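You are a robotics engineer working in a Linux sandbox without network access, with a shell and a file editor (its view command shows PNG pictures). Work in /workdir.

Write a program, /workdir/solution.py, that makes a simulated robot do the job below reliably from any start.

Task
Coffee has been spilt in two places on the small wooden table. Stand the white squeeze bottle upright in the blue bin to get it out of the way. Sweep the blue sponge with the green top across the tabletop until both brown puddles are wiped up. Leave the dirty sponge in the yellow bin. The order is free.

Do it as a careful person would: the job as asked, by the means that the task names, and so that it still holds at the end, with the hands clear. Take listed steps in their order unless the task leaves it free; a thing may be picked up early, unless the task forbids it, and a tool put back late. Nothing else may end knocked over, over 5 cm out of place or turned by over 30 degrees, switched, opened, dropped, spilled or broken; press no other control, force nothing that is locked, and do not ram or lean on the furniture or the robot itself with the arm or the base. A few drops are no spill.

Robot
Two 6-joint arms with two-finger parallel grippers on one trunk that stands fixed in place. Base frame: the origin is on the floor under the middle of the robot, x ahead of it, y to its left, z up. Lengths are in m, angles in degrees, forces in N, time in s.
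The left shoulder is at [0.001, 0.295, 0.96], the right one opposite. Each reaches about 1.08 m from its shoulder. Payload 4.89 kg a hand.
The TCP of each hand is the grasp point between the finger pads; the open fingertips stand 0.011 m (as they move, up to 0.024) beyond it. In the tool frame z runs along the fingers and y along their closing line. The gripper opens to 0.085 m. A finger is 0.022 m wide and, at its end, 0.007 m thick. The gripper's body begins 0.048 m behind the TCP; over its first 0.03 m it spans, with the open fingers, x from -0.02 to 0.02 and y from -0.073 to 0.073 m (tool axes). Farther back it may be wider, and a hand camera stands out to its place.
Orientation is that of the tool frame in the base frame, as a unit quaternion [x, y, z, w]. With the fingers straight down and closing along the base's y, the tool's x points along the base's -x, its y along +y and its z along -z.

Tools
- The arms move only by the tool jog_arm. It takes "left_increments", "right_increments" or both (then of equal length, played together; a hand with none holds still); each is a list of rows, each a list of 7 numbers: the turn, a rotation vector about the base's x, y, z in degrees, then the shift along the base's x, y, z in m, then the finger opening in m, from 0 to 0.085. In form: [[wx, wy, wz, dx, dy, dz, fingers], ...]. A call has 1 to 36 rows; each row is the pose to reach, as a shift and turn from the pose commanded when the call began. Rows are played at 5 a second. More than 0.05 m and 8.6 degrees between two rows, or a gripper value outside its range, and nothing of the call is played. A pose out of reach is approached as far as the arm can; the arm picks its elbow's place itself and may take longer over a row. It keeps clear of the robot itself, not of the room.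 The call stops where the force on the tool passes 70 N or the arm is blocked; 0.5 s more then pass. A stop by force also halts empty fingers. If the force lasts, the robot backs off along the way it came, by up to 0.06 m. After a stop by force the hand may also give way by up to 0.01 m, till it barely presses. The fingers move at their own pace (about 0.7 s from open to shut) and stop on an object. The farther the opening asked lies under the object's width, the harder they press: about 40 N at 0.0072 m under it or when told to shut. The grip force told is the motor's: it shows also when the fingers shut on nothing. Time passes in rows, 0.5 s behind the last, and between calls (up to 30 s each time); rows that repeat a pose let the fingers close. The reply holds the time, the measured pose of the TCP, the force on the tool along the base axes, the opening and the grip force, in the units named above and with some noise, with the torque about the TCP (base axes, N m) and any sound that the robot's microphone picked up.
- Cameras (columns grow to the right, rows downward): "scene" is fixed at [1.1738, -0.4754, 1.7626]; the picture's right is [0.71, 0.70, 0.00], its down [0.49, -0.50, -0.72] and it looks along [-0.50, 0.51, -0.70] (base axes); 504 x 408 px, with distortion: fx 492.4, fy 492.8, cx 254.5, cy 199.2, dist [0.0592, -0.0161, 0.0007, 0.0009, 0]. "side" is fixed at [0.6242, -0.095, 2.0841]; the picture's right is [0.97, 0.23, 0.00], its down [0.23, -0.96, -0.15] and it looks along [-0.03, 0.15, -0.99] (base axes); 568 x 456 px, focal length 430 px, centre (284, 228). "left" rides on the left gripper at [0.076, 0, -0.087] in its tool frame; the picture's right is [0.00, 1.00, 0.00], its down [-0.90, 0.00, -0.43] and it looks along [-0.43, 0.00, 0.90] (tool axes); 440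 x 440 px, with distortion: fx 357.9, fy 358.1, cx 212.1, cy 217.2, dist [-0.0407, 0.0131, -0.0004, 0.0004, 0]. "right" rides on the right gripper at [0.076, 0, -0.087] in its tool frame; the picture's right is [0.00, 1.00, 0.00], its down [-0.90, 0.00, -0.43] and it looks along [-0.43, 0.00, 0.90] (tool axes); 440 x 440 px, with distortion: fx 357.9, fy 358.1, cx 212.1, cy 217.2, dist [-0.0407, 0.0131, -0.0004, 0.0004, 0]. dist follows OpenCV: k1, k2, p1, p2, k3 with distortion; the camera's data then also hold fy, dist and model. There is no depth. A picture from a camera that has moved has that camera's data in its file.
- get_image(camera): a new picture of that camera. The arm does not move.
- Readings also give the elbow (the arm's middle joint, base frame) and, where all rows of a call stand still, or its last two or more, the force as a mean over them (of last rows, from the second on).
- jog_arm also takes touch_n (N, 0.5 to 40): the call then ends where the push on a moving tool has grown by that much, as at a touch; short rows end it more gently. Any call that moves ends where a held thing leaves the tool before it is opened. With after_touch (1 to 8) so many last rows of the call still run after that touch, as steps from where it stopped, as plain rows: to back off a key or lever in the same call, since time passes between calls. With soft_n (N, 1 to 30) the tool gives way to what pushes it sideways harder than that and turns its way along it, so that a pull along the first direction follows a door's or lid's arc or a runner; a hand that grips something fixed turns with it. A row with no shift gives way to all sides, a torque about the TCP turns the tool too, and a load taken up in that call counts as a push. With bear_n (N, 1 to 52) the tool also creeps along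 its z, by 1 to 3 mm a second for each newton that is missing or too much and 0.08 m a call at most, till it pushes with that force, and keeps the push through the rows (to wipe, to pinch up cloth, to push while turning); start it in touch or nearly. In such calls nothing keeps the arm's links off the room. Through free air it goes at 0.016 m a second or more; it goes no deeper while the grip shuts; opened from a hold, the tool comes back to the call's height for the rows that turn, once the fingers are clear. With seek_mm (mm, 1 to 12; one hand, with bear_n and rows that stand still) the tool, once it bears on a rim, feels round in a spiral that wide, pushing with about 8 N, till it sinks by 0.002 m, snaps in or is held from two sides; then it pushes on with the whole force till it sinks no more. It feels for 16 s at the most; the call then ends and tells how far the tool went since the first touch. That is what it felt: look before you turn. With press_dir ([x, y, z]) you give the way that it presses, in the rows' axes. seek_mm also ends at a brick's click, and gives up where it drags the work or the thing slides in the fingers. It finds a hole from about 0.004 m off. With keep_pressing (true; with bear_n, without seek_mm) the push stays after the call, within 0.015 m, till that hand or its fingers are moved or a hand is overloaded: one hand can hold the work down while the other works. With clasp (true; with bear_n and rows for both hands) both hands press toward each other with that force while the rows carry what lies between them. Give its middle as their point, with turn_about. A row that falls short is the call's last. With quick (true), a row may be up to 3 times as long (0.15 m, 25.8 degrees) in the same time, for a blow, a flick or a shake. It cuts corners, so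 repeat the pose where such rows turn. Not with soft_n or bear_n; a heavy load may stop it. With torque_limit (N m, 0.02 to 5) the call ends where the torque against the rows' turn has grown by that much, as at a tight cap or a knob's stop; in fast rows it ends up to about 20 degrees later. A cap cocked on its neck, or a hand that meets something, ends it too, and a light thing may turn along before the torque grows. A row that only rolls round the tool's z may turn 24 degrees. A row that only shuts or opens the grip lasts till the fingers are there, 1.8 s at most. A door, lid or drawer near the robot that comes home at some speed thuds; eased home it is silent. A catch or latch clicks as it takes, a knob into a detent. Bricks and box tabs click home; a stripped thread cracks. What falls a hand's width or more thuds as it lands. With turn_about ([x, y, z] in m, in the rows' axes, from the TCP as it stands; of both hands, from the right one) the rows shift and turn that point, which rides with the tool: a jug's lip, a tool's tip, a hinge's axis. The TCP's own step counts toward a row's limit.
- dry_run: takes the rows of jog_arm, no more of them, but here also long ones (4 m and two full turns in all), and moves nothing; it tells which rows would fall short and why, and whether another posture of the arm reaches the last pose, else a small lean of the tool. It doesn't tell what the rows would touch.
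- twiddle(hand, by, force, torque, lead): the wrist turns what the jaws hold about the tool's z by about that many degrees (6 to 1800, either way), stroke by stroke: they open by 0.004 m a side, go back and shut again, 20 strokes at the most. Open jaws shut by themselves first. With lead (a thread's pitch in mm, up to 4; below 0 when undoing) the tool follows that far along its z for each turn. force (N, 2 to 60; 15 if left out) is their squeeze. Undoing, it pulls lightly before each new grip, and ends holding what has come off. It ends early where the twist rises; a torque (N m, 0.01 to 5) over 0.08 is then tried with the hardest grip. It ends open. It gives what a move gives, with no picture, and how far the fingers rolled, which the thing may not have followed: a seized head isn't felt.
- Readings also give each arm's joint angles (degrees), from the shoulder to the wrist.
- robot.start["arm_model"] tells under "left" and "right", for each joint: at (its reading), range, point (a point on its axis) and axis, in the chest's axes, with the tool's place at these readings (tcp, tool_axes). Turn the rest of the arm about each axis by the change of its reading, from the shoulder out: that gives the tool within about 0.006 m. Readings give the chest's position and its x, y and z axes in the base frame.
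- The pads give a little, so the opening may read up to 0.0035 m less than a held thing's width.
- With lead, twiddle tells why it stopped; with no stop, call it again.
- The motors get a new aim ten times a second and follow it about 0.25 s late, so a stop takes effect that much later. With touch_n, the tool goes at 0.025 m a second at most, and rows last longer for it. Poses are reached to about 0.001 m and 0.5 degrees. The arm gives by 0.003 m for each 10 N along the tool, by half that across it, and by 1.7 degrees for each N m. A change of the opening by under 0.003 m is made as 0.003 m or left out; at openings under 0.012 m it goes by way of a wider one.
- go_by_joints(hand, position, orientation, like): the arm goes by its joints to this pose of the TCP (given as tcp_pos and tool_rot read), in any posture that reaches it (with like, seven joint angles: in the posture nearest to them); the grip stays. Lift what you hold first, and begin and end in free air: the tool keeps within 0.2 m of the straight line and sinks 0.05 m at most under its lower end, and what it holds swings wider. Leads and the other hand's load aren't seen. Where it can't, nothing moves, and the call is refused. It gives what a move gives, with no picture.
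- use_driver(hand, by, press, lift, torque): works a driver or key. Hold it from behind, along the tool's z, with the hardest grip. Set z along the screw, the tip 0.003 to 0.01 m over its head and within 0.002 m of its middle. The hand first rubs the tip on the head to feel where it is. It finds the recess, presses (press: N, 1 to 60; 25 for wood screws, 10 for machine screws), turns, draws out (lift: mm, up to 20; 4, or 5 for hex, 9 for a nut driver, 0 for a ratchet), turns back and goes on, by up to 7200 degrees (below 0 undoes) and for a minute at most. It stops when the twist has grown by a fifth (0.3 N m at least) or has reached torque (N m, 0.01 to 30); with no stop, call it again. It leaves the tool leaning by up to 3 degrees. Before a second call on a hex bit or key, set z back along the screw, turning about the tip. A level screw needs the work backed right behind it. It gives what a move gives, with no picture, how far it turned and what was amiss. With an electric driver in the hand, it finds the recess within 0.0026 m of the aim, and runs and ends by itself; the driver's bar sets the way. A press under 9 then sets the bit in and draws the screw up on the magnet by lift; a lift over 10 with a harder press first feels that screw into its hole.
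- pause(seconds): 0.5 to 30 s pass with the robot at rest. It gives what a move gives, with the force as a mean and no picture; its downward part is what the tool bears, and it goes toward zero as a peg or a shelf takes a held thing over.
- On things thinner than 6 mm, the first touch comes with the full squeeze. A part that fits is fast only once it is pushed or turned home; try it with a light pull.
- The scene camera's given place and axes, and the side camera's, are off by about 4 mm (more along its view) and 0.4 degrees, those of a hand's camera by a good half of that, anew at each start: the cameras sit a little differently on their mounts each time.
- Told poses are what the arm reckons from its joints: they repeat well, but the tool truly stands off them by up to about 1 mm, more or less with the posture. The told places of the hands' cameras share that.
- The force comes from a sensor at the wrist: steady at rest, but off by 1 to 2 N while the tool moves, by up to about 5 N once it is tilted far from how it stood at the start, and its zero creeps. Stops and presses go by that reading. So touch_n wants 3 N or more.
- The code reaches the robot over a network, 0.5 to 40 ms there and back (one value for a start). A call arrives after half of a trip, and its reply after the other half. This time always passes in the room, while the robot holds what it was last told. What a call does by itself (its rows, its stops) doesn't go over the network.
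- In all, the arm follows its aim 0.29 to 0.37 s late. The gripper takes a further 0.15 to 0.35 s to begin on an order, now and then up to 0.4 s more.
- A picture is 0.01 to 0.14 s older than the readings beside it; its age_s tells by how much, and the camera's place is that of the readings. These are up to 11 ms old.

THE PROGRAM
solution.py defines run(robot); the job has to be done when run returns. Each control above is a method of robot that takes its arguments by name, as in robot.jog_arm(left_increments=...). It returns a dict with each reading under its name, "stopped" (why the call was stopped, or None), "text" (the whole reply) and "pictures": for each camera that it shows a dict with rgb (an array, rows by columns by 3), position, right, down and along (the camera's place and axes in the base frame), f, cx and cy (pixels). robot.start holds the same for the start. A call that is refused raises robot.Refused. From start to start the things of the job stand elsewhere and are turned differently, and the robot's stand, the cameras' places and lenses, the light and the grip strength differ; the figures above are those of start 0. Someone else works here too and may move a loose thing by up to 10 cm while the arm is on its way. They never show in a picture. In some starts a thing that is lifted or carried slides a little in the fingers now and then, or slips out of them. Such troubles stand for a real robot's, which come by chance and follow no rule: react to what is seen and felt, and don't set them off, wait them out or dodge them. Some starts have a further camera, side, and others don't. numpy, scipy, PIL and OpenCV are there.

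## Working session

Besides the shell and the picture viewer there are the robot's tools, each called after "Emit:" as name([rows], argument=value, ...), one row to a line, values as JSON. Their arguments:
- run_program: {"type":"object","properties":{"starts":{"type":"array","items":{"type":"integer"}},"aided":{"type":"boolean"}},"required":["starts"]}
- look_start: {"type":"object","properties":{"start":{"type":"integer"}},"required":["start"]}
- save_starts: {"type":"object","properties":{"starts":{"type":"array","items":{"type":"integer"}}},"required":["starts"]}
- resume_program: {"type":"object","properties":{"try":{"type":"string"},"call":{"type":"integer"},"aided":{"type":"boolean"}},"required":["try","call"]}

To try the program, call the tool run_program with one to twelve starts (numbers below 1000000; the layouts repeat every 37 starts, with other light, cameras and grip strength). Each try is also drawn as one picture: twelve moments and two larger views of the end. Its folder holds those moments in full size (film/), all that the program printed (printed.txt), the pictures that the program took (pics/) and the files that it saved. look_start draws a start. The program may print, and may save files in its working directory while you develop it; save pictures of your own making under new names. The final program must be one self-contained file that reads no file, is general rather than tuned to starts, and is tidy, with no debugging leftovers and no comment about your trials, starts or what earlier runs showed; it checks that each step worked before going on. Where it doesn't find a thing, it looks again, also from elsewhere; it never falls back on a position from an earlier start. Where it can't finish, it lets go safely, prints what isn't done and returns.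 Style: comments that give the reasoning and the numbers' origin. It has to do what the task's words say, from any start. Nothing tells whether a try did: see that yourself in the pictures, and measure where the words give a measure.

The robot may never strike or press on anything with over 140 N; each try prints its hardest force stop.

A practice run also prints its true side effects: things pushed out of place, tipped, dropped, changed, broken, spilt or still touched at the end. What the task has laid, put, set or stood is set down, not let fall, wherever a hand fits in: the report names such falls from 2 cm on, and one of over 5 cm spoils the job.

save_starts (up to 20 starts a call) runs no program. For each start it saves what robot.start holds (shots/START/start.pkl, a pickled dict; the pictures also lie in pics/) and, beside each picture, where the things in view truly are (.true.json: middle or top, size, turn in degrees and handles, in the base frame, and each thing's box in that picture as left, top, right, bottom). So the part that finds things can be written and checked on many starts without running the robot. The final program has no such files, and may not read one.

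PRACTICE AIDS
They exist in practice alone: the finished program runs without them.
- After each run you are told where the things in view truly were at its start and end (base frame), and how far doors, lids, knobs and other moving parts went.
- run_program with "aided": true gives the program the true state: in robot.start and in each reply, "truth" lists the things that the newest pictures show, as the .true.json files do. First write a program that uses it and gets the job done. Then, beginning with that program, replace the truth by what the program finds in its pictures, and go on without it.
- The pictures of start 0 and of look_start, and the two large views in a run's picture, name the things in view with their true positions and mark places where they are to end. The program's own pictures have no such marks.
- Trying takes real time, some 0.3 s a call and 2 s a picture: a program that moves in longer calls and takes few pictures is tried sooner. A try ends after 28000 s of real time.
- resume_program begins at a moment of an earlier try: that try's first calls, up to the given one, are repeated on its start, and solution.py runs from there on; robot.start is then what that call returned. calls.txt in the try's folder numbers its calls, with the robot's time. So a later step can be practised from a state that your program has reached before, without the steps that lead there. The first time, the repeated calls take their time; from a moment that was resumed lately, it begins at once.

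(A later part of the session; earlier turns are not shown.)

```bash
cd /workdir; mkdir -p dev; cat > dev/mont.py <<'E'
import pickle,sys,numpy as np,cv2,json,os
cam=sys.argv[1]; ids=list(range(int(sys.argv[2]),int(sys.argv[3])))
ims=[]
for i in ids:
    d=pickle.load(open(f'shots/{i}/start.pkl','rb'))
    if cam not in d['pictures']: continue
    im=d['pictures'][cam]['rgb'][:,:,::-1].copy()
    im=cv2.resize(im,(480,int(480*im.shape[0]/im.shape[1])))
    cv2.putText(im,str(i),(5,25),0,0.9,(0,0,255),2)
    ims.append(im)
h=max(i.shape[0] for i in ims)
ims=[cv2.copyMakeBorder(i,0,h-i.shape[0],0,0,0) for i in ims]
while len(ims)%4: ims.append(np.zeros_like(ims[0]))
cv2.imwrite(sys.argv[4],np.vstack([np.hstack(ims[k:k+4]) for k in range(0,len(ims),4)]))
E
python3 dev/mont.py scene 0 12 dev/m0.png; python3 dev/mont.py scene 12 24 dev/m1.png;python3 dev/mont.py scene 24 37 dev/m2.png; python3 dev/mont.py side 0 20 dev/m3.png
python3 - <<'E'
import pickle,json,glob
for i in range(37):
    d=pickle.load(open(f'shots/{i}/start.pkl','rb'))
    th={}
    for f in glob.glob(f'shots/{i}/pics/*.true.json'):
        for t in json.load(open(f))['things']: th[t['name']]=t
    print(i,list(d['pictures']),d['chest position'],d['left_tcp_pos'],d['right_tcp_pos'],d['pictures']['scene']['position'],d['pictures']['scene']['rgb'].shape,d['pictures']['scene']['f'], d['pictures']['left']['f'])
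    for n,t in th.items(): print('    ',n,{k:v for k,v in t.items() if k not in('name','box')})
E
```

```text
0 ['scene', 'right', 'left', 'side'] [0.0, -0.0001, 0.96] [0.367, 0.1267, 1.2642] [0.4247, -0.2117, 1.2561] [ 1.1738 -0.4754  1.7626] (408, 504, 3) 492.4 357.9
     squeeze bottle {'centre': [0.41, -0.023, 1.0], 'size': [0.068, 0.068, 0.2], 'yaw': 88.0, 'tilt': 0, 'foot_top_z': [0.9, 1.1]}
     parts bin {'centre': [0.793, -0.181, 0.955], 'size': [0.17, 0.12, 0.11], 'yaw': 54.0, 'tilt': 0, 'foot_top_z': [0.9, 1.01]}
     sponge {'centre': [0.517, -0.108, 0.916], 'corners': [[0.546, -0.153, 0.917], [0.57, -0.098, 0.903], [0.488, -0.063, 0.903], [0.464, -0.118, 0.903]], 'top_z': 0.932}
     reject cell bin {'centre': [0.997, 0.101, 0.945], 'size': [0.16, 0.14, 0.09], 'yaw': -161.0, 'tilt': 0, 'foot_top_z': [0.9, 0.99]}
1 ['scene', 'right', 'left', 'side'] [-0.0, 0.0001, 0.96] [0.4435, 0.1672, 1.2213] [0.3621, -0.1389, 1.3291] [ 1.0223 -0.6784  1.5873] (408, 504, 3) 451.9 357.9
     squeeze bottle {'centre': [0.691, -0.073, 1.0], 'size': [0.068, 0.068, 0.2], 'yaw': -66.0, 'tilt': 0, 'foot_top_z': [0.9, 1.1]}
     parts bin {'centre': [0.774, -0.166, 0.955], 'size': [0.17, 0.12, 0.11], 'yaw': -135.0, 'tilt': 0, 'foot_top_z': [0.9, 1.01]}
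     sponge {'centre': [0.46, -0.054, 0.916], 'corners': [[0.487, -0.101, 0.917], [0.494, -0.012, 0.929], [0.434, -0.007, 0.903], [0.427, -0.097, 0.903]], 'top_z': 0.932}
     reject cell bin {'centre': [0.983, 0.085, 0.945], 'size': [0.16, 0.14, 0.09], 'yaw': -134.0, 'tilt': 0, 'foot_top_z': [0.9, 0.99]}
2 ['scene', 'right', 'left', 'side'] [-0.0, -0.0001, 0.9599] [0.3521, 0.1606, 1.3138] [0.4454, -0.1647, 1.2219] [0.6802 0.7486 1.6519] (408, 504, 3) 423.5 357.9
     squeeze bottle {'centre': [0.643, 0.087, 1.0], 'size': [0.068, 0.068, 0.2], 'yaw': 41.0, 'tilt': 0, 'foot_top_z': [0.9, 1.1]}
     parts bin {'centre': [0.783, -0.211, 0.955], 'size': [0.17, 0.12, 0.11], 'yaw': -90.0, 'tilt': 0, 'foot_top_z': [0.9, 1.01]}
     sponge {'centre': [0.886, -0.063, 0.916], 'corners': [[0.934, -0.088, 0.917], [0.891, -0.009, 0.929], [0.838, -0.038, 0.903], [0.881, -0.116, 0.903]], 'top_z': 0.932}
     reject cell bin {'centre': [1.003, 0.077, 0.945], 'size': [0.16, 0.14, 0.09], 'yaw': -19.0, 'tilt': 0, 'foot_top_z': [0.9, 0.99]}
3 ['scene', 'right', 'left', 'side'] [-0.0, 0.0002, 0.96] [0.3469, 0.1743, 1.296] [0.4302, -0.1996, 1.268] [ 0.9038 -0.6203  1.7245] (408, 504, 3) 384.4 357.9
     squeeze bottle {'centre': [0.697, -0.107, 1.0], 'size': [0.068, 0.068, 0.2], 'yaw': -57.0, 'tilt': 0, 'foot_top_z': [0.9, 1.1]}
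     parts bin {'centre': [0.883, -0.029, 0.955], 'size': [0.17, 0.12, 0.11], 'yaw': 149.0, 'tilt': 0, 'foot_top_z': [0.9, 1.01]}
     sponge {'centre': [0.729, -0.298, 0.916], 'corners': [[0.778, -0.321, 0.903], [0.732, -0.244, 0.903], [0.68, -0.275, 0.903], [0.726, -0.351, 0.917]], 'top_z': 0.932}
     reject cell bin {'centre': [1.036, 0.162, 0.945], 'size': [0.16, 0.14, 0.09], 'yaw': -128.0, 'tilt': 0, 'foot_top_z': [0.9, 0.99]}
4 ['scene', 'right', 'left', 'side'] [-0.0001, -0.0, 0.9599] [0.5049, 0.2435, 1.2212] [0.3553, -0.1554, 1.2709] [ 0.8809 -0.4208  1.8572] (408, 504, 3) 404.1 357.9
     squeeze bottle {'centre': [0.452, 0.084, 1.0], 'size': [0.068, 0.068, 0.2], 'yaw': 145.0, 'tilt': 0, 'foot_top_z': [0.9, 1.1]}
     parts bin {'centre': [0.827, -0.096, 0.955], 'size': [0.17, 0.12, 0.11], 'yaw': -40.0, 'tilt': 0, 'foot_top_z': [0.9, 1.01]}
     sponge {'centre': [0.617, -0.217, 0.916], 'corners': [[0.642, -0.265, 0.917], [0.671, -0.213, 0.903], [0.593, -0.169, 0.903], [0.564, -0.221, 0.929]], 'top_z': 0.932}
     reject cell bin {'centre': [1.011, 0.02, 0.945], 'size': [0.16, 0.14, 0.09], 'yaw': 46.0, 'tilt': 0, 'foot_top_z': [0.9, 0.99]}
5 ['scene', 'right', 'left', 'side'] [0.0001, 0.0, 0.96] [0.3501, 0.1661, 1.3265] [0.3665, -0.1289, 1.3084] [ 0.8475 -0.4979  1.7971] (408, 504, 3) 377.5 357.9
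     squeeze bottle {'centre': [0.547, -0.06, 1.0], 'size': [0.068, 0.068, 0.2], 'yaw': 146.0, 'tilt': 0, 'foot_top_z': [0.9, 1.1]}
     parts bin {'centre': [0.807, -0.148, 0.955], 'size': [0.17, 0.12, 0.11], 'yaw': 137.0, 'tilt': 0, 'foot_top_z': [0.9, 1.01]}
     sponge {'centre': [0.708, -0.259, 0.916], 'corners': [[0.715, -0.313, 0.903], [0.755, -0.233, 0.903], [0.701, -0.206, 0.903], [0.661, -0.286, 0.917]], 'top_z': 0.932}
     reject cell bin {'centre': [1.021, 0.019, 0.945], 'size': [0.16, 0.14, 0.09], 'yaw': 147.0, 'tilt': 0, 'foot_top_z': [0.9, 0.99]}
6 ['scene', 'right', 'left', 'side'] [-0.0, -0.0, 0.9599] [0.3568, 0.1535, 1.2999] [0.3606, -0.1437, 1.3117] [ 0.9426 -0.5028  1.8146] (408, 504, 3) 368.0 357.9
     squeeze bottle {'centre': [0.698, -0.036, 1.0], 'size': [0.068, 0.068, 0.2], 'yaw': 26.0, 'tilt': 0, 'foot_top_z': [0.9, 1.1]}
     parts bin {'centre': [0.839, -0.088, 0.955], 'size': [0.17, 0.12, 0.11], 'yaw': -148.0, 'tilt': 0, 'foot_top_z': [0.9, 1.01]}
     sponge {'centre': [0.639, -0.226, 0.916], 'corners': [[0.676, -0.266, 0.903], [0.69, -0.208, 0.903], [0.603, -0.186, 0.917], [0.589, -0.245, 0.929]], 'top_z': 0.932}
     reject cell bin {'centre': [1.071, 0.233, 0.945], 'size': [0.16, 0.14, 0.09], 'yaw': 54.0, 'tilt': 0, 'foot_top_z': [0.9, 0.99]}
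7 ['scene', 'right', 'left', 'side'] [0.0002, 0.0002, 0.9599] [0.4209, 0.2191, 1.2482] [0.3559, -0.1545, 1.3155] [ 1.1522 -0.3898  1.6963] (408, 504, 3) 410.5 357.9
     squeeze bottle {'centre': [0.508, 0.132, 1.0], 'size': [0.068, 0.068, 0.2], 'yaw': -55.0, 'tilt': 0, 'foot_top_z': [0.9, 1.1]}
     parts bin {'centre': [0.831, -0.06, 0.955], 'size': [0.17, 0.12, 0.11], 'yaw': 45.0, 'tilt': 0, 'foot_top_z': [0.9, 1.01]}
     sponge {'centre': [0.651, -0.169, 0.916], 'corners': [[0.677, -0.216, 0.903], [0.685, -0.127, 0.917], [0.625, -0.122, 0.903], [0.617, -0.211, 0.903]], 'top_z': 0.932}
     reject cell bin {'centre': [1.023, 0.111, 0.945], 'size': [0.16, 0.14, 0.09], 'yaw': 117.0, 'tilt': 0, 'foot_top_z': [0.9, 0.99]}
8 ['scene', 'right', 'left', 'side'] [0.0001, -0.0001, 0.9599] [0.3638, 0.1351, 1.2743] [0.3508, -0.165, 1.2883] [1.207  0.334  1.7277] (408, 504, 3) 408.3 357.9
     squeeze bottle {'centre': [0.595, 0.004, 1.0], 'size': [0.068, 0.068, 0.2], 'yaw': 80.0, 'tilt': 0, 'foot_top_z': [0.9, 1.1]}
     parts bin {'centre': [0.756, -0.237, 0.955], 'size': [0.17, 0.12, 0.11], 'yaw': -40.0, 'tilt': 0, 'foot_top_z': [0.9, 1.01]}
     sponge {'centre': [0.462, -0.107, 0.916], 'corners': [[0.483, -0.157, 0.903], [0.501, -0.07, 0.917], [0.442, -0.057, 0.903], [0.424, -0.145, 0.903]], 'top_z': 0.932}
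     reject cell bin {'centre': [1.003, -0.073, 0.945], 'size': [0.16, 0.14, 0.09], 'yaw': -116.0, 'tilt': 0, 'foot_top_z': [0.9, 0.99]}
9 ['scene', 'right', 'left', 'side'] [-0.0001, 0.0001, 0.9601] [0.3291, 0.2055, 1.3418] [0.4561, -0.131, 1.221] [ 1.2548 -0.2703  1.7331] (408, 504, 3) 404.9 357.9
     squeeze bottle {'centre': [0.499, 0.07, 1.0], 'size': [0.068, 0.068, 0.2], 'yaw': 153.0, 'tilt': 0, 'foot_top_z': [0.9, 1.1]}
     parts bin {'centre': [0.807, -0.03, 0.955], 'size': [0.17, 0.12, 0.11], 'yaw': -42.0, 'tilt': 0, 'foot_top_z': [0.9, 1.01]}
     sponge {'centre': [0.603, -0.2, 0.916], 'corners': [[0.615, -0.253, 0.903], [0.656, -0.21, 0.903], [0.592, -0.147, 0.917], [0.55, -0.191, 0.903]], 'top_z': 0.932}
     reject cell bin {'centre': [1.029, 0.25, 0.945], 'size': [0.16, 0.14, 0.09], 'yaw': 44.0, 'tilt': 0, 'foot_top_z': [0.9, 0.99]}
10 ['scene', 'right', 'left', 'side'] [0.0001, 0.0001, 0.96] [0.4306, 0.199, 1.26] [0.3564, -0.1537, 1.2702] [ 0.6665 -0.6939  1.644 ] (408, 504, 3) 402.9 357.9
     squeeze bottle {'centre': [0.711, 0.014, 1.0], 'size': [0.068, 0.068, 0.2], 'yaw': -164.0, 'tilt': 0, 'foot_top_z': [0.9, 1.1]}
     parts bin {'centre': [0.8, -0.114, 0.955], 'size': [0.17, 0.12, 0.11], 'yaw': -124.0, 'tilt': 0, 'foot_top_z': [0.9, 1.01]}
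     sponge {'centre': [0.523, -0.099, 0.916], 'corners': [[0.572, -0.123, 0.903], [0.527, -0.045, 0.929], [0.475, -0.075, 0.903], [0.52, -0.153, 0.903]], 'top_z': 0.932}
     reject cell bin {'centre': [1.029, 0.103, 0.945], 'size': [0.16, 0.14, 0.09], 'yaw': -73.0, 'tilt': 0, 'foot_top_z': [0.9, 0.99]}
11 ['scene', 'right', 'left', 'side'] [0.0, 0.0, 0.96] [0.4217, 0.217, 1.2527] [0.3599, -0.145, 1.2949] [1.0833 0.7816 2.1206] (408, 504, 3) 513.1 357.9
     squeeze bottle {'centre': [0.666, 0.086, 1.0], 'size': [0.068, 0.068, 0.2], 'yaw': -119.0, 'tilt': 0, 'foot_top_z': [0.9, 1.1]}
     parts bin {'centre': [0.948, 0.0, 0.955], 'size': [0.17, 0.12, 0.11], 'yaw': -136.0, 'tilt': 0, 'foot_top_z': [0.9, 1.01]}
     sponge {'centre': [0.769, -0.237, 0.916], 'corners': [[0.791, -0.286, 0.903], [0.805, -0.197, 0.903], [0.746, -0.188, 0.903], [0.732, -0.276, 0.917]], 'top_z': 0.932}
     reject cell bin {'centre': [1.07, 0.182, 0.945], 'size': [0.16, 0.14, 0.09], 'yaw': -175.0, 'tilt': 0, 'foot_top_z': [0.9, 0.99]}
12 ['scene', 'right', 'left', 'side'] [0.0, 0.0001, 0.96] [0.341, 0.185, 1.3345] [0.4271, -0.2074, 1.2642] [0.8633 0.6943 1.7486] (408, 504, 3) 438.7 357.9
     squeeze bottle {'centre': [0.371, 0.001, 1.0], 'size': [0.068, 0.068, 0.2], 'yaw': 73.0, 'tilt': 0, 'foot_top_z': [0.9, 1.1]}
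     parts bin {'centre': [0.728, -0.102, 0.955], 'size': [0.17, 0.12, 0.11], 'yaw': -130.0, 'tilt': 0, 'foot_top_z': [0.9, 1.01]}
     sponge {'centre': [0.461, -0.117, 0.916], 'corners': [[0.509, -0.142, 0.903], [0.502, -0.082, 0.903], [0.413, -0.092, 0.917], [0.42, -0.152, 0.929]], 'top_z': 0.932}
     reject cell bin {'centre': [0.986, 0.032, 0.945], 'size': [0.16, 0.14, 0.09], 'yaw': -71.0, 'tilt': 0, 'foot_top_z': [0.9, 0.99]}
13 ['scene', 'right', 'left', 'side'] [0.0, -0.0001, 0.9599] [0.4152, 0.2293, 1.281] [0.4528, -0.142, 1.2216] [ 0.6708 -0.571   1.7675] (408, 504, 3) 404.4 357.9
     squeeze bottle {'centre': [0.53, 0.052, 1.0], 'size': [0.068, 0.068, 0.2], 'yaw': 96.0, 'tilt': 0, 'foot_top_z': [0.9, 1.1]}
     parts bin {'centre': [0.812, -0.108, 0.955], 'size': [0.17, 0.12, 0.11], 'yaw': 135.0, 'tilt': 0, 'foot_top_z': [0.9, 1.01]}
     sponge {'centre': [0.697, -0.26, 0.916], 'corners': [[0.728, -0.305, 0.929], [0.75, -0.249, 0.903], [0.667, -0.215, 0.903], [0.645, -0.271, 0.917]], 'top_z': 0.932}
     reject cell bin {'centre': [1.022, 0.129, 0.945], 'size': [0.16, 0.14, 0.09], 'yaw': 121.0, 'tilt': 0, 'foot_top_z': [0.9, 0.99]}
14 ['scene', 'right', 'left', 'side'] [-0.0002, 0.0001, 0.9601] [0.4258, 0.2085, 1.2699] [0.3738, -0.1049, 1.2841] [ 1.0619 -0.542   1.6222] (408, 504, 3) 430.3 357.9
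     squeeze bottle {'centre': [0.647, 0.135, 1.0], 'size': [0.068, 0.068, 0.2], 'yaw': -160.0, 'tilt': 0, 'foot_top_z': [0.9, 1.1]}
     parts bin {'centre': [0.723, -0.162, 0.955], 'size': [0.17, 0.12, 0.11], 'yaw': -171.0, 'tilt': 0, 'foot_top_z': [0.9, 1.01]}
     sponge {'centre': [0.551, -0.005, 0.916], 'corners': [[0.6, -0.027, 0.917], [0.59, 0.032, 0.903], [0.502, 0.017, 0.903], [0.512, -0.042, 0.903]], 'top_z': 0.932}
     reject cell bin {'centre': [1.006, 0.086, 0.945], 'size': [0.16, 0.14, 0.09], 'yaw': 71.0, 'tilt': 0, 'foot_top_z': [0.9, 0.99]}
15 ['scene', 'right', 'left', 'side'] [0.0001, 0.0001, 0.9599] [0.4041, 0.2489, 1.2875] [0.3589, -0.147, 1.3002] [ 0.9316 -0.6237  1.5905] (408, 504, 3) 412.3 357.9
     squeeze bottle {'centre': [0.572, 0.128, 1.0], 'size': [0.068, 0.068, 0.2], 'yaw': -97.0, 'tilt': 0, 'foot_top_z': [0.9, 1.1]}
     parts bin {'centre': [0.855, -0.148, 0.955], 'size': [0.17, 0.12, 0.11], 'yaw': -49.0, 'tilt': 0, 'foot_top_z': [0.9, 1.01]}
     sponge {'centre': [0.684, -0.05, 0.916], 'corners': [[0.737, -0.045, 0.917], [0.699, 0.002, 0.903], [0.63, -0.056, 0.903], [0.669, -0.102, 0.903]], 'top_z': 0.932}
     reject cell bin {'centre': [0.973, 0.038, 0.945], 'size': [0.16, 0.14, 0.09], 'yaw': -131.0, 'tilt': 0, 'foot_top_z': [0.9, 0.99]}
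16 ['scene', 'right', 'left', 'side'] [0.0, 0.0, 0.96] [0.4203, 0.22, 1.2656] [0.4592, -0.1177, 1.2212] [ 0.7995 -0.6232  1.7465] (408, 504, 3) 375.7 357.9
     squeeze bottle {'centre': [0.506, -0.076, 1.0], 'size': [0.068, 0.068, 0.2], 'yaw': 138.0, 'tilt': 0, 'foot_top_z': [0.9, 1.1]}
     parts bin {'centre': [0.698, -0.228, 0.955], 'size': [0.17, 0.12, 0.11], 'yaw': -64.0, 'tilt': 0, 'foot_top_z': [0.9, 1.01]}
     sponge {'centre': [0.56, 0.11, 0.916], 'corners': [[0.589, 0.065, 0.903], [0.591, 0.155, 0.903], [0.531, 0.156, 0.917], [0.529, 0.066, 0.929]], 'top_z': 0.932}
     reject cell bin {'centre': [1.045, 0.188, 0.945], 'size': [0.16, 0.14, 0.09], 'yaw': -19.0, 'tilt': 0, 'foot_top_z': [0.9, 0.99]}
17 ['scene', 'right', 'left', 'side'] [0.0002, -0.0001, 0.9599] [0.3593, 0.1462, 1.2851] [0.452, -0.144, 1.221] [ 1.2126 -0.3317  1.8059] (408, 504, 3) 427.7 357.9
     squeeze bottle {'centre': [0.68, -0.001, 1.0], 'size': [0.068, 0.068, 0.2], 'yaw': -49.0, 'tilt': 0, 'foot_top_z': [0.9, 1.1]}
     parts bin {'centre': [0.839, -0.165, 0.955], 'size': [0.17, 0.12, 0.11], 'yaw': 11.0, 'tilt': 0, 'foot_top_z': [0.9, 1.01]}
     sponge {'centre': [0.617, -0.272, 0.916], 'corners': [[0.632, -0.324, 0.903], [0.671, -0.278, 0.917], [0.603, -0.22, 0.929], [0.564, -0.266, 0.917]], 'top_z': 0.932}
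     reject cell bin {'centre': [1.06, 0.131, 0.945], 'size': [0.16, 0.14, 0.09], 'yaw': 61.0, 'tilt': 0, 'foot_top_z': [0.9, 0.99]}
18 ['scene', 'right', 'left', 'side'] [-0.0001, 0.0, 0.9599] [0.4244, 0.212, 1.2497] [0.4421, -0.172, 1.2209] [1.0428 0.3832 1.7909] (408, 504, 3) 447.3 357.9
     squeeze bottle {'centre': [0.591, 0.002, 1.0], 'size': [0.068, 0.068, 0.2], 'yaw': 24.0, 'tilt': 0, 'foot_top_z': [0.9, 1.1]}
     parts bin {'centre': [0.729, -0.09, 0.955], 'size': [0.17, 0.12, 0.11], 'yaw': 140.0, 'tilt': 0, 'foot_top_z': [0.9, 1.01]}
     sponge {'centre': [0.679, -0.321, 0.916], 'corners': [[0.724, -0.351, 0.917], [0.723, -0.291, 0.903], [0.634, -0.291, 0.903], [0.634, -0.351, 0.903]], 'top_z': 0.932}
     reject cell bin {'centre': [0.949, -0.014, 0.945], 'size': [0.16, 0.14, 0.09], 'yaw': -150.0, 'tilt': 0, 'foot_top_z': [0.9, 0.99]}
19 ['scene', 'right', 'left', 'side'] [0.0001, -0.0001, 0.96] [0.4052, 0.2468, 1.2808] [0.3598, -0.1454, 1.326] [ 1.2311 -0.5362  2.0247] (408, 504, 3) 547.8 357.9
     squeeze bottle {'centre': [0.57, 0.106, 1.0], 'size': [0.068, 0.068, 0.2], 'yaw': 26.0, 'tilt': 0, 'foot_top_z': [0.9, 1.1]}
     parts bin {'centre': [0.839, -0.149, 0.955], 'size': [0.17, 0.12, 0.11], 'yaw': 78.0, 'tilt': 0, 'foot_top_z': [0.9, 1.01]}
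     sponge {'centre': [0.588, -0.146, 0.916], 'corners': [[0.596, -0.199, 0.917], [0.633, -0.118, 0.929], [0.579, -0.093, 0.903], [0.542, -0.175, 0.903]], 'top_z': 0.932}
     reject cell bin {'centre': [0.979, 0.091, 0.945], 'size': [0.16, 0.14, 0.09], 'yaw': -40.0, 'tilt': 0, 'foot_top_z': [0.9, 0.99]}
20 ['scene', 'right', 'left', 'side'] [0.0003, -0.0001, 0.96] [0.3663, 0.1288, 1.2844] [0.4493, -0.1507, 1.2458] [1.1273 0.5656 1.7017] (408, 504, 3) 399.5 357.9
     squeeze bottle {'centre': [0.525, -0.087, 1.0], 'size': [0.068, 0.068, 0.2], 'yaw': -65.0, 'tilt': 0, 'foot_top_z': [0.9, 1.1]}
     parts bin {'centre': [0.78, -0.189, 0.955], 'size': [0.17, 0.12, 0.11], 'yaw': -113.0, 'tilt': 0, 'foot_top_z': [0.9, 1.01]}
     sponge {'centre': [0.622, -0.022, 0.916], 'corners': [[0.623, -0.076, 0.903], [0.671, 0.001, 0.903], [0.62, 0.032, 0.903], [0.572, -0.044, 0.917]], 'top_z': 0.932}
     reject cell bin {'centre': [1.034, 0.092, 0.945], 'size': [0.16, 0.14, 0.09], 'yaw': -67.0, 'tilt': 0, 'foot_top_z': [0.9, 0.99]}
21 ['scene', 'right', 'left', 'side'] [-0.0001, -0.0, 0.9602] [0.3388, 0.1893, 1.3257] [0.4492, -0.1548, 1.2213] [ 1.2056 -0.1814  1.8568] (408, 504, 3) 358.1 357.9
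     squeeze bottle {'centre': [0.48, 0.057, 1.0], 'size': [0.068, 0.068, 0.2], 'yaw': -25.0, 'tilt': 0, 'foot_top_z': [0.9, 1.1]}
     parts bin {'centre': [0.858, -0.059, 0.955], 'size': [0.17, 0.12, 0.11], 'yaw': -43.0, 'tilt': 0, 'foot_top_z': [0.9, 1.01]}
     sponge {'centre': [0.751, -0.157, 0.916], 'corners': [[0.791, -0.193, 0.917], [0.769, -0.106, 0.929], [0.711, -0.121, 0.903], [0.733, -0.208, 0.903]], 'top_z': 0.932}
     reject cell bin {'centre': [1.022, 0.009, 0.945], 'size': [0.16, 0.14, 0.09], 'yaw': -47.0, 'tilt': 0, 'foot_top_z': [0.9, 0.99]}
22 ['scene', 'right', 'left', 'side'] [-0.0001, 0.0001, 0.9599] [0.4011, 0.2543, 1.2912] [0.3681, -0.1224, 1.291] [ 0.8047 -0.6728  1.5972] (408, 504, 3) 381.2 357.9
     squeeze bottle {'centre': [0.658, 0.169, 1.0], 'size': [0.068, 0.068, 0.2], 'yaw': -24.0, 'tilt': 0, 'foot_top_z': [0.9, 1.1]}
     parts bin {'centre': [0.766, -0.097, 0.955], 'size': [0.17, 0.12, 0.11], 'yaw': -154.0, 'tilt': 0, 'foot_top_z': [0.9, 1.01]}
     sponge {'centre': [0.506, -0.053, 0.916], 'corners': [[0.527, -0.102, 0.903], [0.559, -0.052, 0.903], [0.484, -0.004, 0.917], [0.452, -0.054, 0.903]], 'top_z': 0.932}
     reject cell bin {'centre': [1.042, 0.144, 0.945], 'size': [0.16, 0.14, 0.09], 'yaw': -51.0, 'tilt': 0, 'foot_top_z': [0.9, 0.99]}
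23 ['scene', 'right', 'left', 'side'] [0.0001, -0.0001, 0.96] [0.3502, 0.1678, 1.3267] [0.5145, -0.2236, 1.2217] [ 1.1331 -0.5566  1.6482] (408, 504, 3) 378.7 357.9
     squeeze bottle {'centre': [0.605, 0.158, 1.0], 'size': [0.068, 0.068, 0.2], 'yaw': -38.0, 'tilt': 0, 'foot_top_z': [0.9, 1.1]}
     parts bin {'centre': [0.748, -0.14, 0.955], 'size': [0.17, 0.12, 0.11], 'yaw': -37.0, 'tilt': 0, 'foot_top_z': [0.9, 1.01]}
     sponge {'centre': [0.607, -0.226, 0.916], 'corners': [[0.653, -0.253, 0.903], [0.65, -0.194, 0.903], [0.56, -0.199, 0.917], [0.564, -0.259, 0.903]], 'top_z': 0.932}
     reject cell bin {'centre': [1.047, 0.216, 0.945], 'size': [0.16, 0.14, 0.09], 'yaw': 76.0, 'tilt': 0, 'foot_top_z': [0.9, 0.99]}
24 ['scene', 'right', 'left', 'side'] [-0.0001, -0.0, 0.9599] [0.4255, 0.209, 1.2483] [0.3773, -0.0922, 1.2798] [1.0356 0.7742 1.755 ] (408, 504, 3) 458.6 357.9
     squeeze bottle {'centre': [0.44, 0.037, 1.0], 'size': [0.068, 0.068, 0.2], 'yaw': 178.0, 'tilt': 0, 'foot_top_z': [0.9, 1.1]}
     parts bin {'centre': [0.873, -0.068, 0.955], 'size': [0.17, 0.12, 0.11], 'yaw': 149.0, 'tilt': 0, 'foot_top_z': [0.9, 1.01]}
     sponge {'centre': [0.528, -0.072, 0.916], 'corners': [[0.576, -0.095, 0.917], [0.567, -0.035, 0.903], [0.478, -0.05, 0.903], [0.488, -0.109, 0.903]], 'top_z': 0.932}
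     reject cell bin {'centre': [1.082, 0.187, 0.945], 'size': [0.16, 0.14, 0.09], 'yaw': 25.0, 'tilt': 0, 'foot_top_z': [0.9, 0.99]}
25 ['scene', 'right', 'left', 'side'] [-0.0001, 0.0001, 0.9599] [0.3478, 0.1723, 1.3209] [0.4517, -0.1466, 1.2425] [1.1295 0.2574 1.8462] (408, 504, 3) 471.3 357.9
     squeeze bottle {'centre': [0.916, 0.078, 1.0], 'size': [0.068, 0.068, 0.2], 'yaw': 1.0, 'tilt': 0, 'foot_top_z': [0.9, 1.1]}
     parts bin {'centre': [0.533, 0.277, 0.955], 'size': [0.17, 0.12, 0.11], 'yaw': 91.0, 'tilt': 0, 'foot_top_z': [0.9, 1.01]}
     sponge {'centre': [0.651, 0.119, 0.916], 'corners': [[0.609, 0.085, 0.917], [0.667, 0.067, 0.903], [0.693, 0.153, 0.903], [0.635, 0.171, 0.903]], 'top_z': 0.932}
     reject cell bin {'centre': [0.532, -0.285, 0.945], 'size': [0.16, 0.14, 0.09], 'yaw': 96.0, 'tilt': 0, 'foot_top_z': [0.9, 0.99]}
26 ['scene', 'right', 'left', 'side'] [-0.0001, 0.0, 0.9601] [0.4443, 0.1666, 1.25] [0.3563, -0.1539, 1.3323] [ 1.1603 -0.7871  1.9277] (408, 504, 3) 551.0 357.9
     squeeze bottle {'centre': [0.648, 0.038, 1.0], 'size': [0.068, 0.068, 0.2], 'yaw': -139.0, 'tilt': 0, 'foot_top_z': [0.9, 1.1]}
     parts bin {'centre': [0.721, -0.249, 0.955], 'size': [0.17, 0.12, 0.11], 'yaw': -117.0, 'tilt': 0, 'foot_top_z': [0.9, 1.01]}
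     sponge {'centre': [0.546, -0.1, 0.916], 'corners': [[0.586, -0.137, 0.917], [0.565, -0.05, 0.929], [0.506, -0.064, 0.917], [0.527, -0.151, 0.903]], 'top_z': 0.932}
     reject cell bin {'centre': [0.974, -0.03, 0.945], 'size': [0.16, 0.14, 0.09], 'yaw': -126.0, 'tilt': 0, 'foot_top_z': [0.9, 0.99]}
27 ['scene', 'right', 'left', 'side'] [0.0, -0.0003, 0.9599] [0.3499, 0.1676, 1.2931] [0.4442, -0.1688, 1.2207] [0.7132 0.5529 1.8378] (408, 504, 3) 387.7 357.9
     squeeze bottle {'centre': [0.559, 0.144, 1.0], 'size': [0.068, 0.068, 0.2], 'yaw': 138.0, 'tilt': 0, 'foot_top_z': [0.9, 1.1]}
     parts bin {'centre': [0.75, -0.093, 0.955], 'size': [0.17, 0.12, 0.11], 'yaw': 48.0, 'tilt': 0, 'foot_top_z': [0.9, 1.01]}
     sponge {'centre': [0.589, -0.047, 0.916], 'corners': [[0.638, -0.071, 0.903], [0.592, 0.007, 0.917], [0.54, -0.024, 0.903], [0.586, -0.101, 0.903]], 'top_z': 0.932}
     reject cell bin {'centre': [1.038, 0.074, 0.945], 'size': [0.16, 0.14, 0.09], 'yaw': -108.0, 'tilt': 0, 'foot_top_z': [0.9, 0.99]}
28 ['scene', 'right', 'left', 'side'] [0.0, -0.0001, 0.9599] [0.385, -0.0479, 1.2539] [0.3505, -0.5175, 1.2475] [ 1.3391 -0.3431  1.6983] (408, 504, 3) 394.7 357.9
     squeeze bottle {'centre': [0.479, -0.25, 1.0], 'size': [0.068, 0.068, 0.2], 'yaw': 18.0, 'tilt': 0, 'foot_top_z': [0.9, 1.1]}
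     parts bin {'centre': [0.512, -0.641, 0.955], 'size': [0.17, 0.12, 0.11], 'yaw': -109.0, 'tilt': 0, 'foot_top_z': [0.9, 1.01]}
     sponge {'centre': [0.342, -0.412, 0.916], 'corners': [[0.352, -0.465, 0.929], [0.395, -0.423, 0.903], [0.332, -0.359, 0.903], [0.289, -0.401, 0.929]], 'top_z': 0.932}
     reject cell bin {'centre': [0.926, -0.652, 0.945], 'size': [0.16, 0.14, 0.09], 'yaw': 139.0, 'tilt': 0, 'foot_top_z': [0.9, 0.99]}
29 ['scene', 'right', 'left', 'side'] [0.0001, 0.0, 0.96] [0.3377, 0.1908, 1.3123] [0.5093, -0.2337, 1.2211] [0.8308 0.6301 1.847 ] (408, 504, 3) 386.9 357.9
     squeeze bottle {'centre': [0.508, 0.009, 1.0], 'size': [0.068, 0.068, 0.2], 'yaw': 174.0, 'tilt': 0, 'foot_top_z': [0.9, 1.1]}
     parts bin {'centre': [0.829, -0.102, 0.955], 'size': [0.17, 0.12, 0.11], 'yaw': 43.0, 'tilt': 0, 'foot_top_z': [0.9, 1.01]}
     sponge {'centre': [0.549, -0.137, 0.916], 'corners': [[0.571, -0.186, 0.903], [0.603, -0.136, 0.903], [0.527, -0.088, 0.917], [0.495, -0.139, 0.903]], 'top_z': 0.932}
     reject cell bin {'centre': [1.066, 0.144, 0.945], 'size': [0.16, 0.14, 0.09], 'yaw': -80.0, 'tilt': 0, 'foot_top_z': [0.9, 0.99]}
30 ['scene', 'right', 'left', 'side'] [-0.0, 0.0001, 0.9599] [0.3535, 0.1599, 1.2828] [0.4345, -0.1896, 1.2702] [1.3391 0.1978 1.6095] (408, 504, 3) 407.8 357.9
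     squeeze bottle {'centre': [0.833, 0.147, 1.0], 'size': [0.068, 0.068, 0.2], 'yaw': -169.0, 'tilt': 0, 'foot_top_z': [0.9, 1.1]}
     parts bin {'centre': [0.532, 0.187, 0.955], 'size': [0.17, 0.12, 0.11], 'yaw': 100.0, 'tilt': 0, 'foot_top_z': [0.9, 1.01]}
     sponge {'centre': [0.851, 0.268, 0.916], 'corners': [[0.803, 0.243, 0.903], [0.892, 0.234, 0.929], [0.899, 0.293, 0.903], [0.81, 0.303, 0.903]], 'top_z': 0.932}
     reject cell bin {'centre': [0.57, -0.331, 0.945], 'size': [0.16, 0.14, 0.09], 'yaw': 98.0, 'tilt': 0, 'foot_top_z': [0.9, 0.99]}
31 ['scene', 'right', 'left', 'side'] [0.0, 0.0001, 0.9602] [0.3877, 0.2735, 1.3032] [0.3668, -0.1262, 1.3044] [1.1169 0.5538 1.7207] (408, 504, 3) 362.8 357.9
     squeeze bottle {'centre': [0.503, 0.182, 1.0], 'size': [0.068, 0.068, 0.2], 'yaw': 91.0, 'tilt': 0, 'foot_top_z': [0.9, 1.1]}
     parts bin {'centre': [0.834, 0.038, 0.955], 'size': [0.17, 0.12, 0.11], 'yaw': -129.0, 'tilt': 0, 'foot_top_z': [0.9, 1.01]}
     sponge {'centre': [0.639, -0.148, 0.916], 'corners': [[0.679, -0.183, 0.917], [0.656, -0.097, 0.929], [0.598, -0.112, 0.903], [0.621, -0.199, 0.903]], 'top_z': 0.932}
     reject cell bin {'centre': [0.986, 0.169, 0.945], 'size': [0.16, 0.14, 0.09], 'yaw': -142.0, 'tilt': 0, 'foot_top_z': [0.9, 0.99]}
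32 ['scene', 'right', 'left', 'side'] [0.0, 0.0001, 0.9598] [0.3879, -0.003, 1.2209] [0.4032, -0.6278, 1.2844] [1.2899 0.3613 1.8886] (408, 504, 3) 551.0 357.9
     squeeze bottle {'centre': [0.491, -0.353, 1.0], 'size': [0.068, 0.068, 0.2], 'yaw': 100.0, 'tilt': 0, 'foot_top_z': [0.9, 1.1]}
     parts bin {'centre': [0.52, -0.64, 0.955], 'size': [0.17, 0.12, 0.11], 'yaw': 98.0, 'tilt': 0, 'foot_top_z': [0.9, 1.01]}
     sponge {'centre': [0.303, -0.564, 0.916], 'corners': [[0.307, -0.618, 0.903], [0.351, -0.539, 0.917], [0.298, -0.51, 0.903], [0.255, -0.589, 0.903]], 'top_z': 0.932}
     reject cell bin {'centre': [0.874, -0.655, 0.945], 'size': [0.16, 0.14, 0.09], 'yaw': -20.0, 'tilt': 0, 'foot_top_z': [0.9, 0.99]}
33 ['scene', 'right', 'left', 'side'] [0.0, 0.0002, 0.9601] [0.4395, 0.1792, 1.2214] [0.35, -0.167, 1.3117] [ 1.074  -0.4965  1.7791] (408, 504, 3) 447.4 357.9
     squeeze bottle {'centre': [0.4, 0.036, 1.0], 'size': [0.068, 0.068, 0.2], 'yaw': 22.0, 'tilt': 0, 'foot_top_z': [0.9, 1.1]}
     parts bin {'centre': [0.74, -0.158, 0.955], 'size': [0.17, 0.12, 0.11], 'yaw': -35.0, 'tilt': 0, 'foot_top_z': [0.9, 1.01]}
     sponge {'centre': [0.466, -0.122, 0.916], 'corners': [[0.516, -0.141, 0.917], [0.503, -0.083, 0.903], [0.416, -0.103, 0.903], [0.429, -0.161, 0.903]], 'top_z': 0.932}
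     reject cell bin {'centre': [1.019, 0.005, 0.945], 'size': [0.16, 0.14, 0.09], 'yaw': 32.0, 'tilt': 0, 'foot_top_z': [0.9, 0.99]}
34 ['scene', 'right', 'left', 'side'] [-0.0001, 0.0, 0.96] [0.4409, 0.1743, 1.222] [0.366, -0.1304, 1.3157] [ 1.0672 -0.4507  1.7873] (408, 504, 3) 454.5 357.9
     squeeze bottle {'centre': [0.521, -0.101, 1.0], 'size': [0.068, 0.068, 0.2], 'yaw': 116.0, 'tilt': 0, 'foot_top_z': [0.9, 1.1]}
     parts bin {'centre': [0.786, -0.223, 0.955], 'size': [0.17, 0.12, 0.11], 'yaw': 143.0, 'tilt': 0, 'foot_top_z': [0.9, 1.01]}
     sponge {'centre': [0.637, -0.057, 0.916], 'corners': [[0.671, -0.099, 0.903], [0.662, -0.009, 0.929], [0.603, -0.016, 0.903], [0.612, -0.105, 0.903]], 'top_z': 0.932}
     reject cell bin {'centre': [0.896, -0.036, 0.945], 'size': [0.16, 0.14, 0.09], 'yaw': -63.0, 'tilt': 0, 'foot_top_z': [0.9, 0.99]}
35 ['scene', 'right', 'left', 'side'] [0.0, -0.0001, 0.9599] [0.3539, 0.1596, 1.2967] [0.3763, -0.096, 1.248] [0.8818 0.7432 1.6968] (408, 504, 3) 445.1 357.9
     squeeze bottle {'centre': [0.373, 0.047, 1.0], 'size': [0.068, 0.068, 0.2], 'yaw': 129.0, 'tilt': 0, 'foot_top_z': [0.9, 1.1]}
     parts bin {'centre': [0.735, -0.191, 0.955], 'size': [0.17, 0.12, 0.11], 'yaw': 21.0, 'tilt': 0, 'foot_top_z': [0.9, 1.01]}
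     sponge {'centre': [0.531, -0.035, 0.916], 'corners': [[0.553, -0.084, 0.903], [0.585, -0.033, 0.903], [0.509, 0.015, 0.917], [0.477, -0.036, 0.903]], 'top_z': 0.932}
     reject cell bin {'centre': [0.863, 0.013, 0.945], 'size': [0.16, 0.14, 0.09], 'yaw': 177.0, 'tilt': 0, 'foot_top_z': [0.9, 0.99]}
36 ['scene', 'right', 'left', 'side'] [-0.0, 0.0, 0.96] [0.4286, 0.2033, 1.2499] [0.438, -0.1816, 1.2459] [1.2268 0.653  1.7098] (408, 504, 3) 422.8 357.9
     squeeze bottle {'centre': [0.506, -0.038, 1.0], 'size': [0.068, 0.068, 0.2], 'yaw': 148.0, 'tilt': 0, 'foot_top_z': [0.9, 1.1]}
     parts bin {'centre': [0.76, -0.153, 0.955], 'size': [0.17, 0.12, 0.11], 'yaw': -173.0, 'tilt': 0, 'foot_top_z': [0.9, 1.01]}
     sponge {'centre': [0.373, 0.051, 0.916], 'corners': [[0.427, 0.047, 0.917], [0.397, 0.099, 0.903], [0.32, 0.054, 0.903], [0.35, 0.002, 0.903]], 'top_z': 0.932}
     reject cell bin {'centre': [1.015, 0.17, 0.945], 'size': [0.16, 0.14, 0.09], 'yaw': 67.0, 'tilt': 0, 'foot_top_z': [0.9, 0.99]}
```

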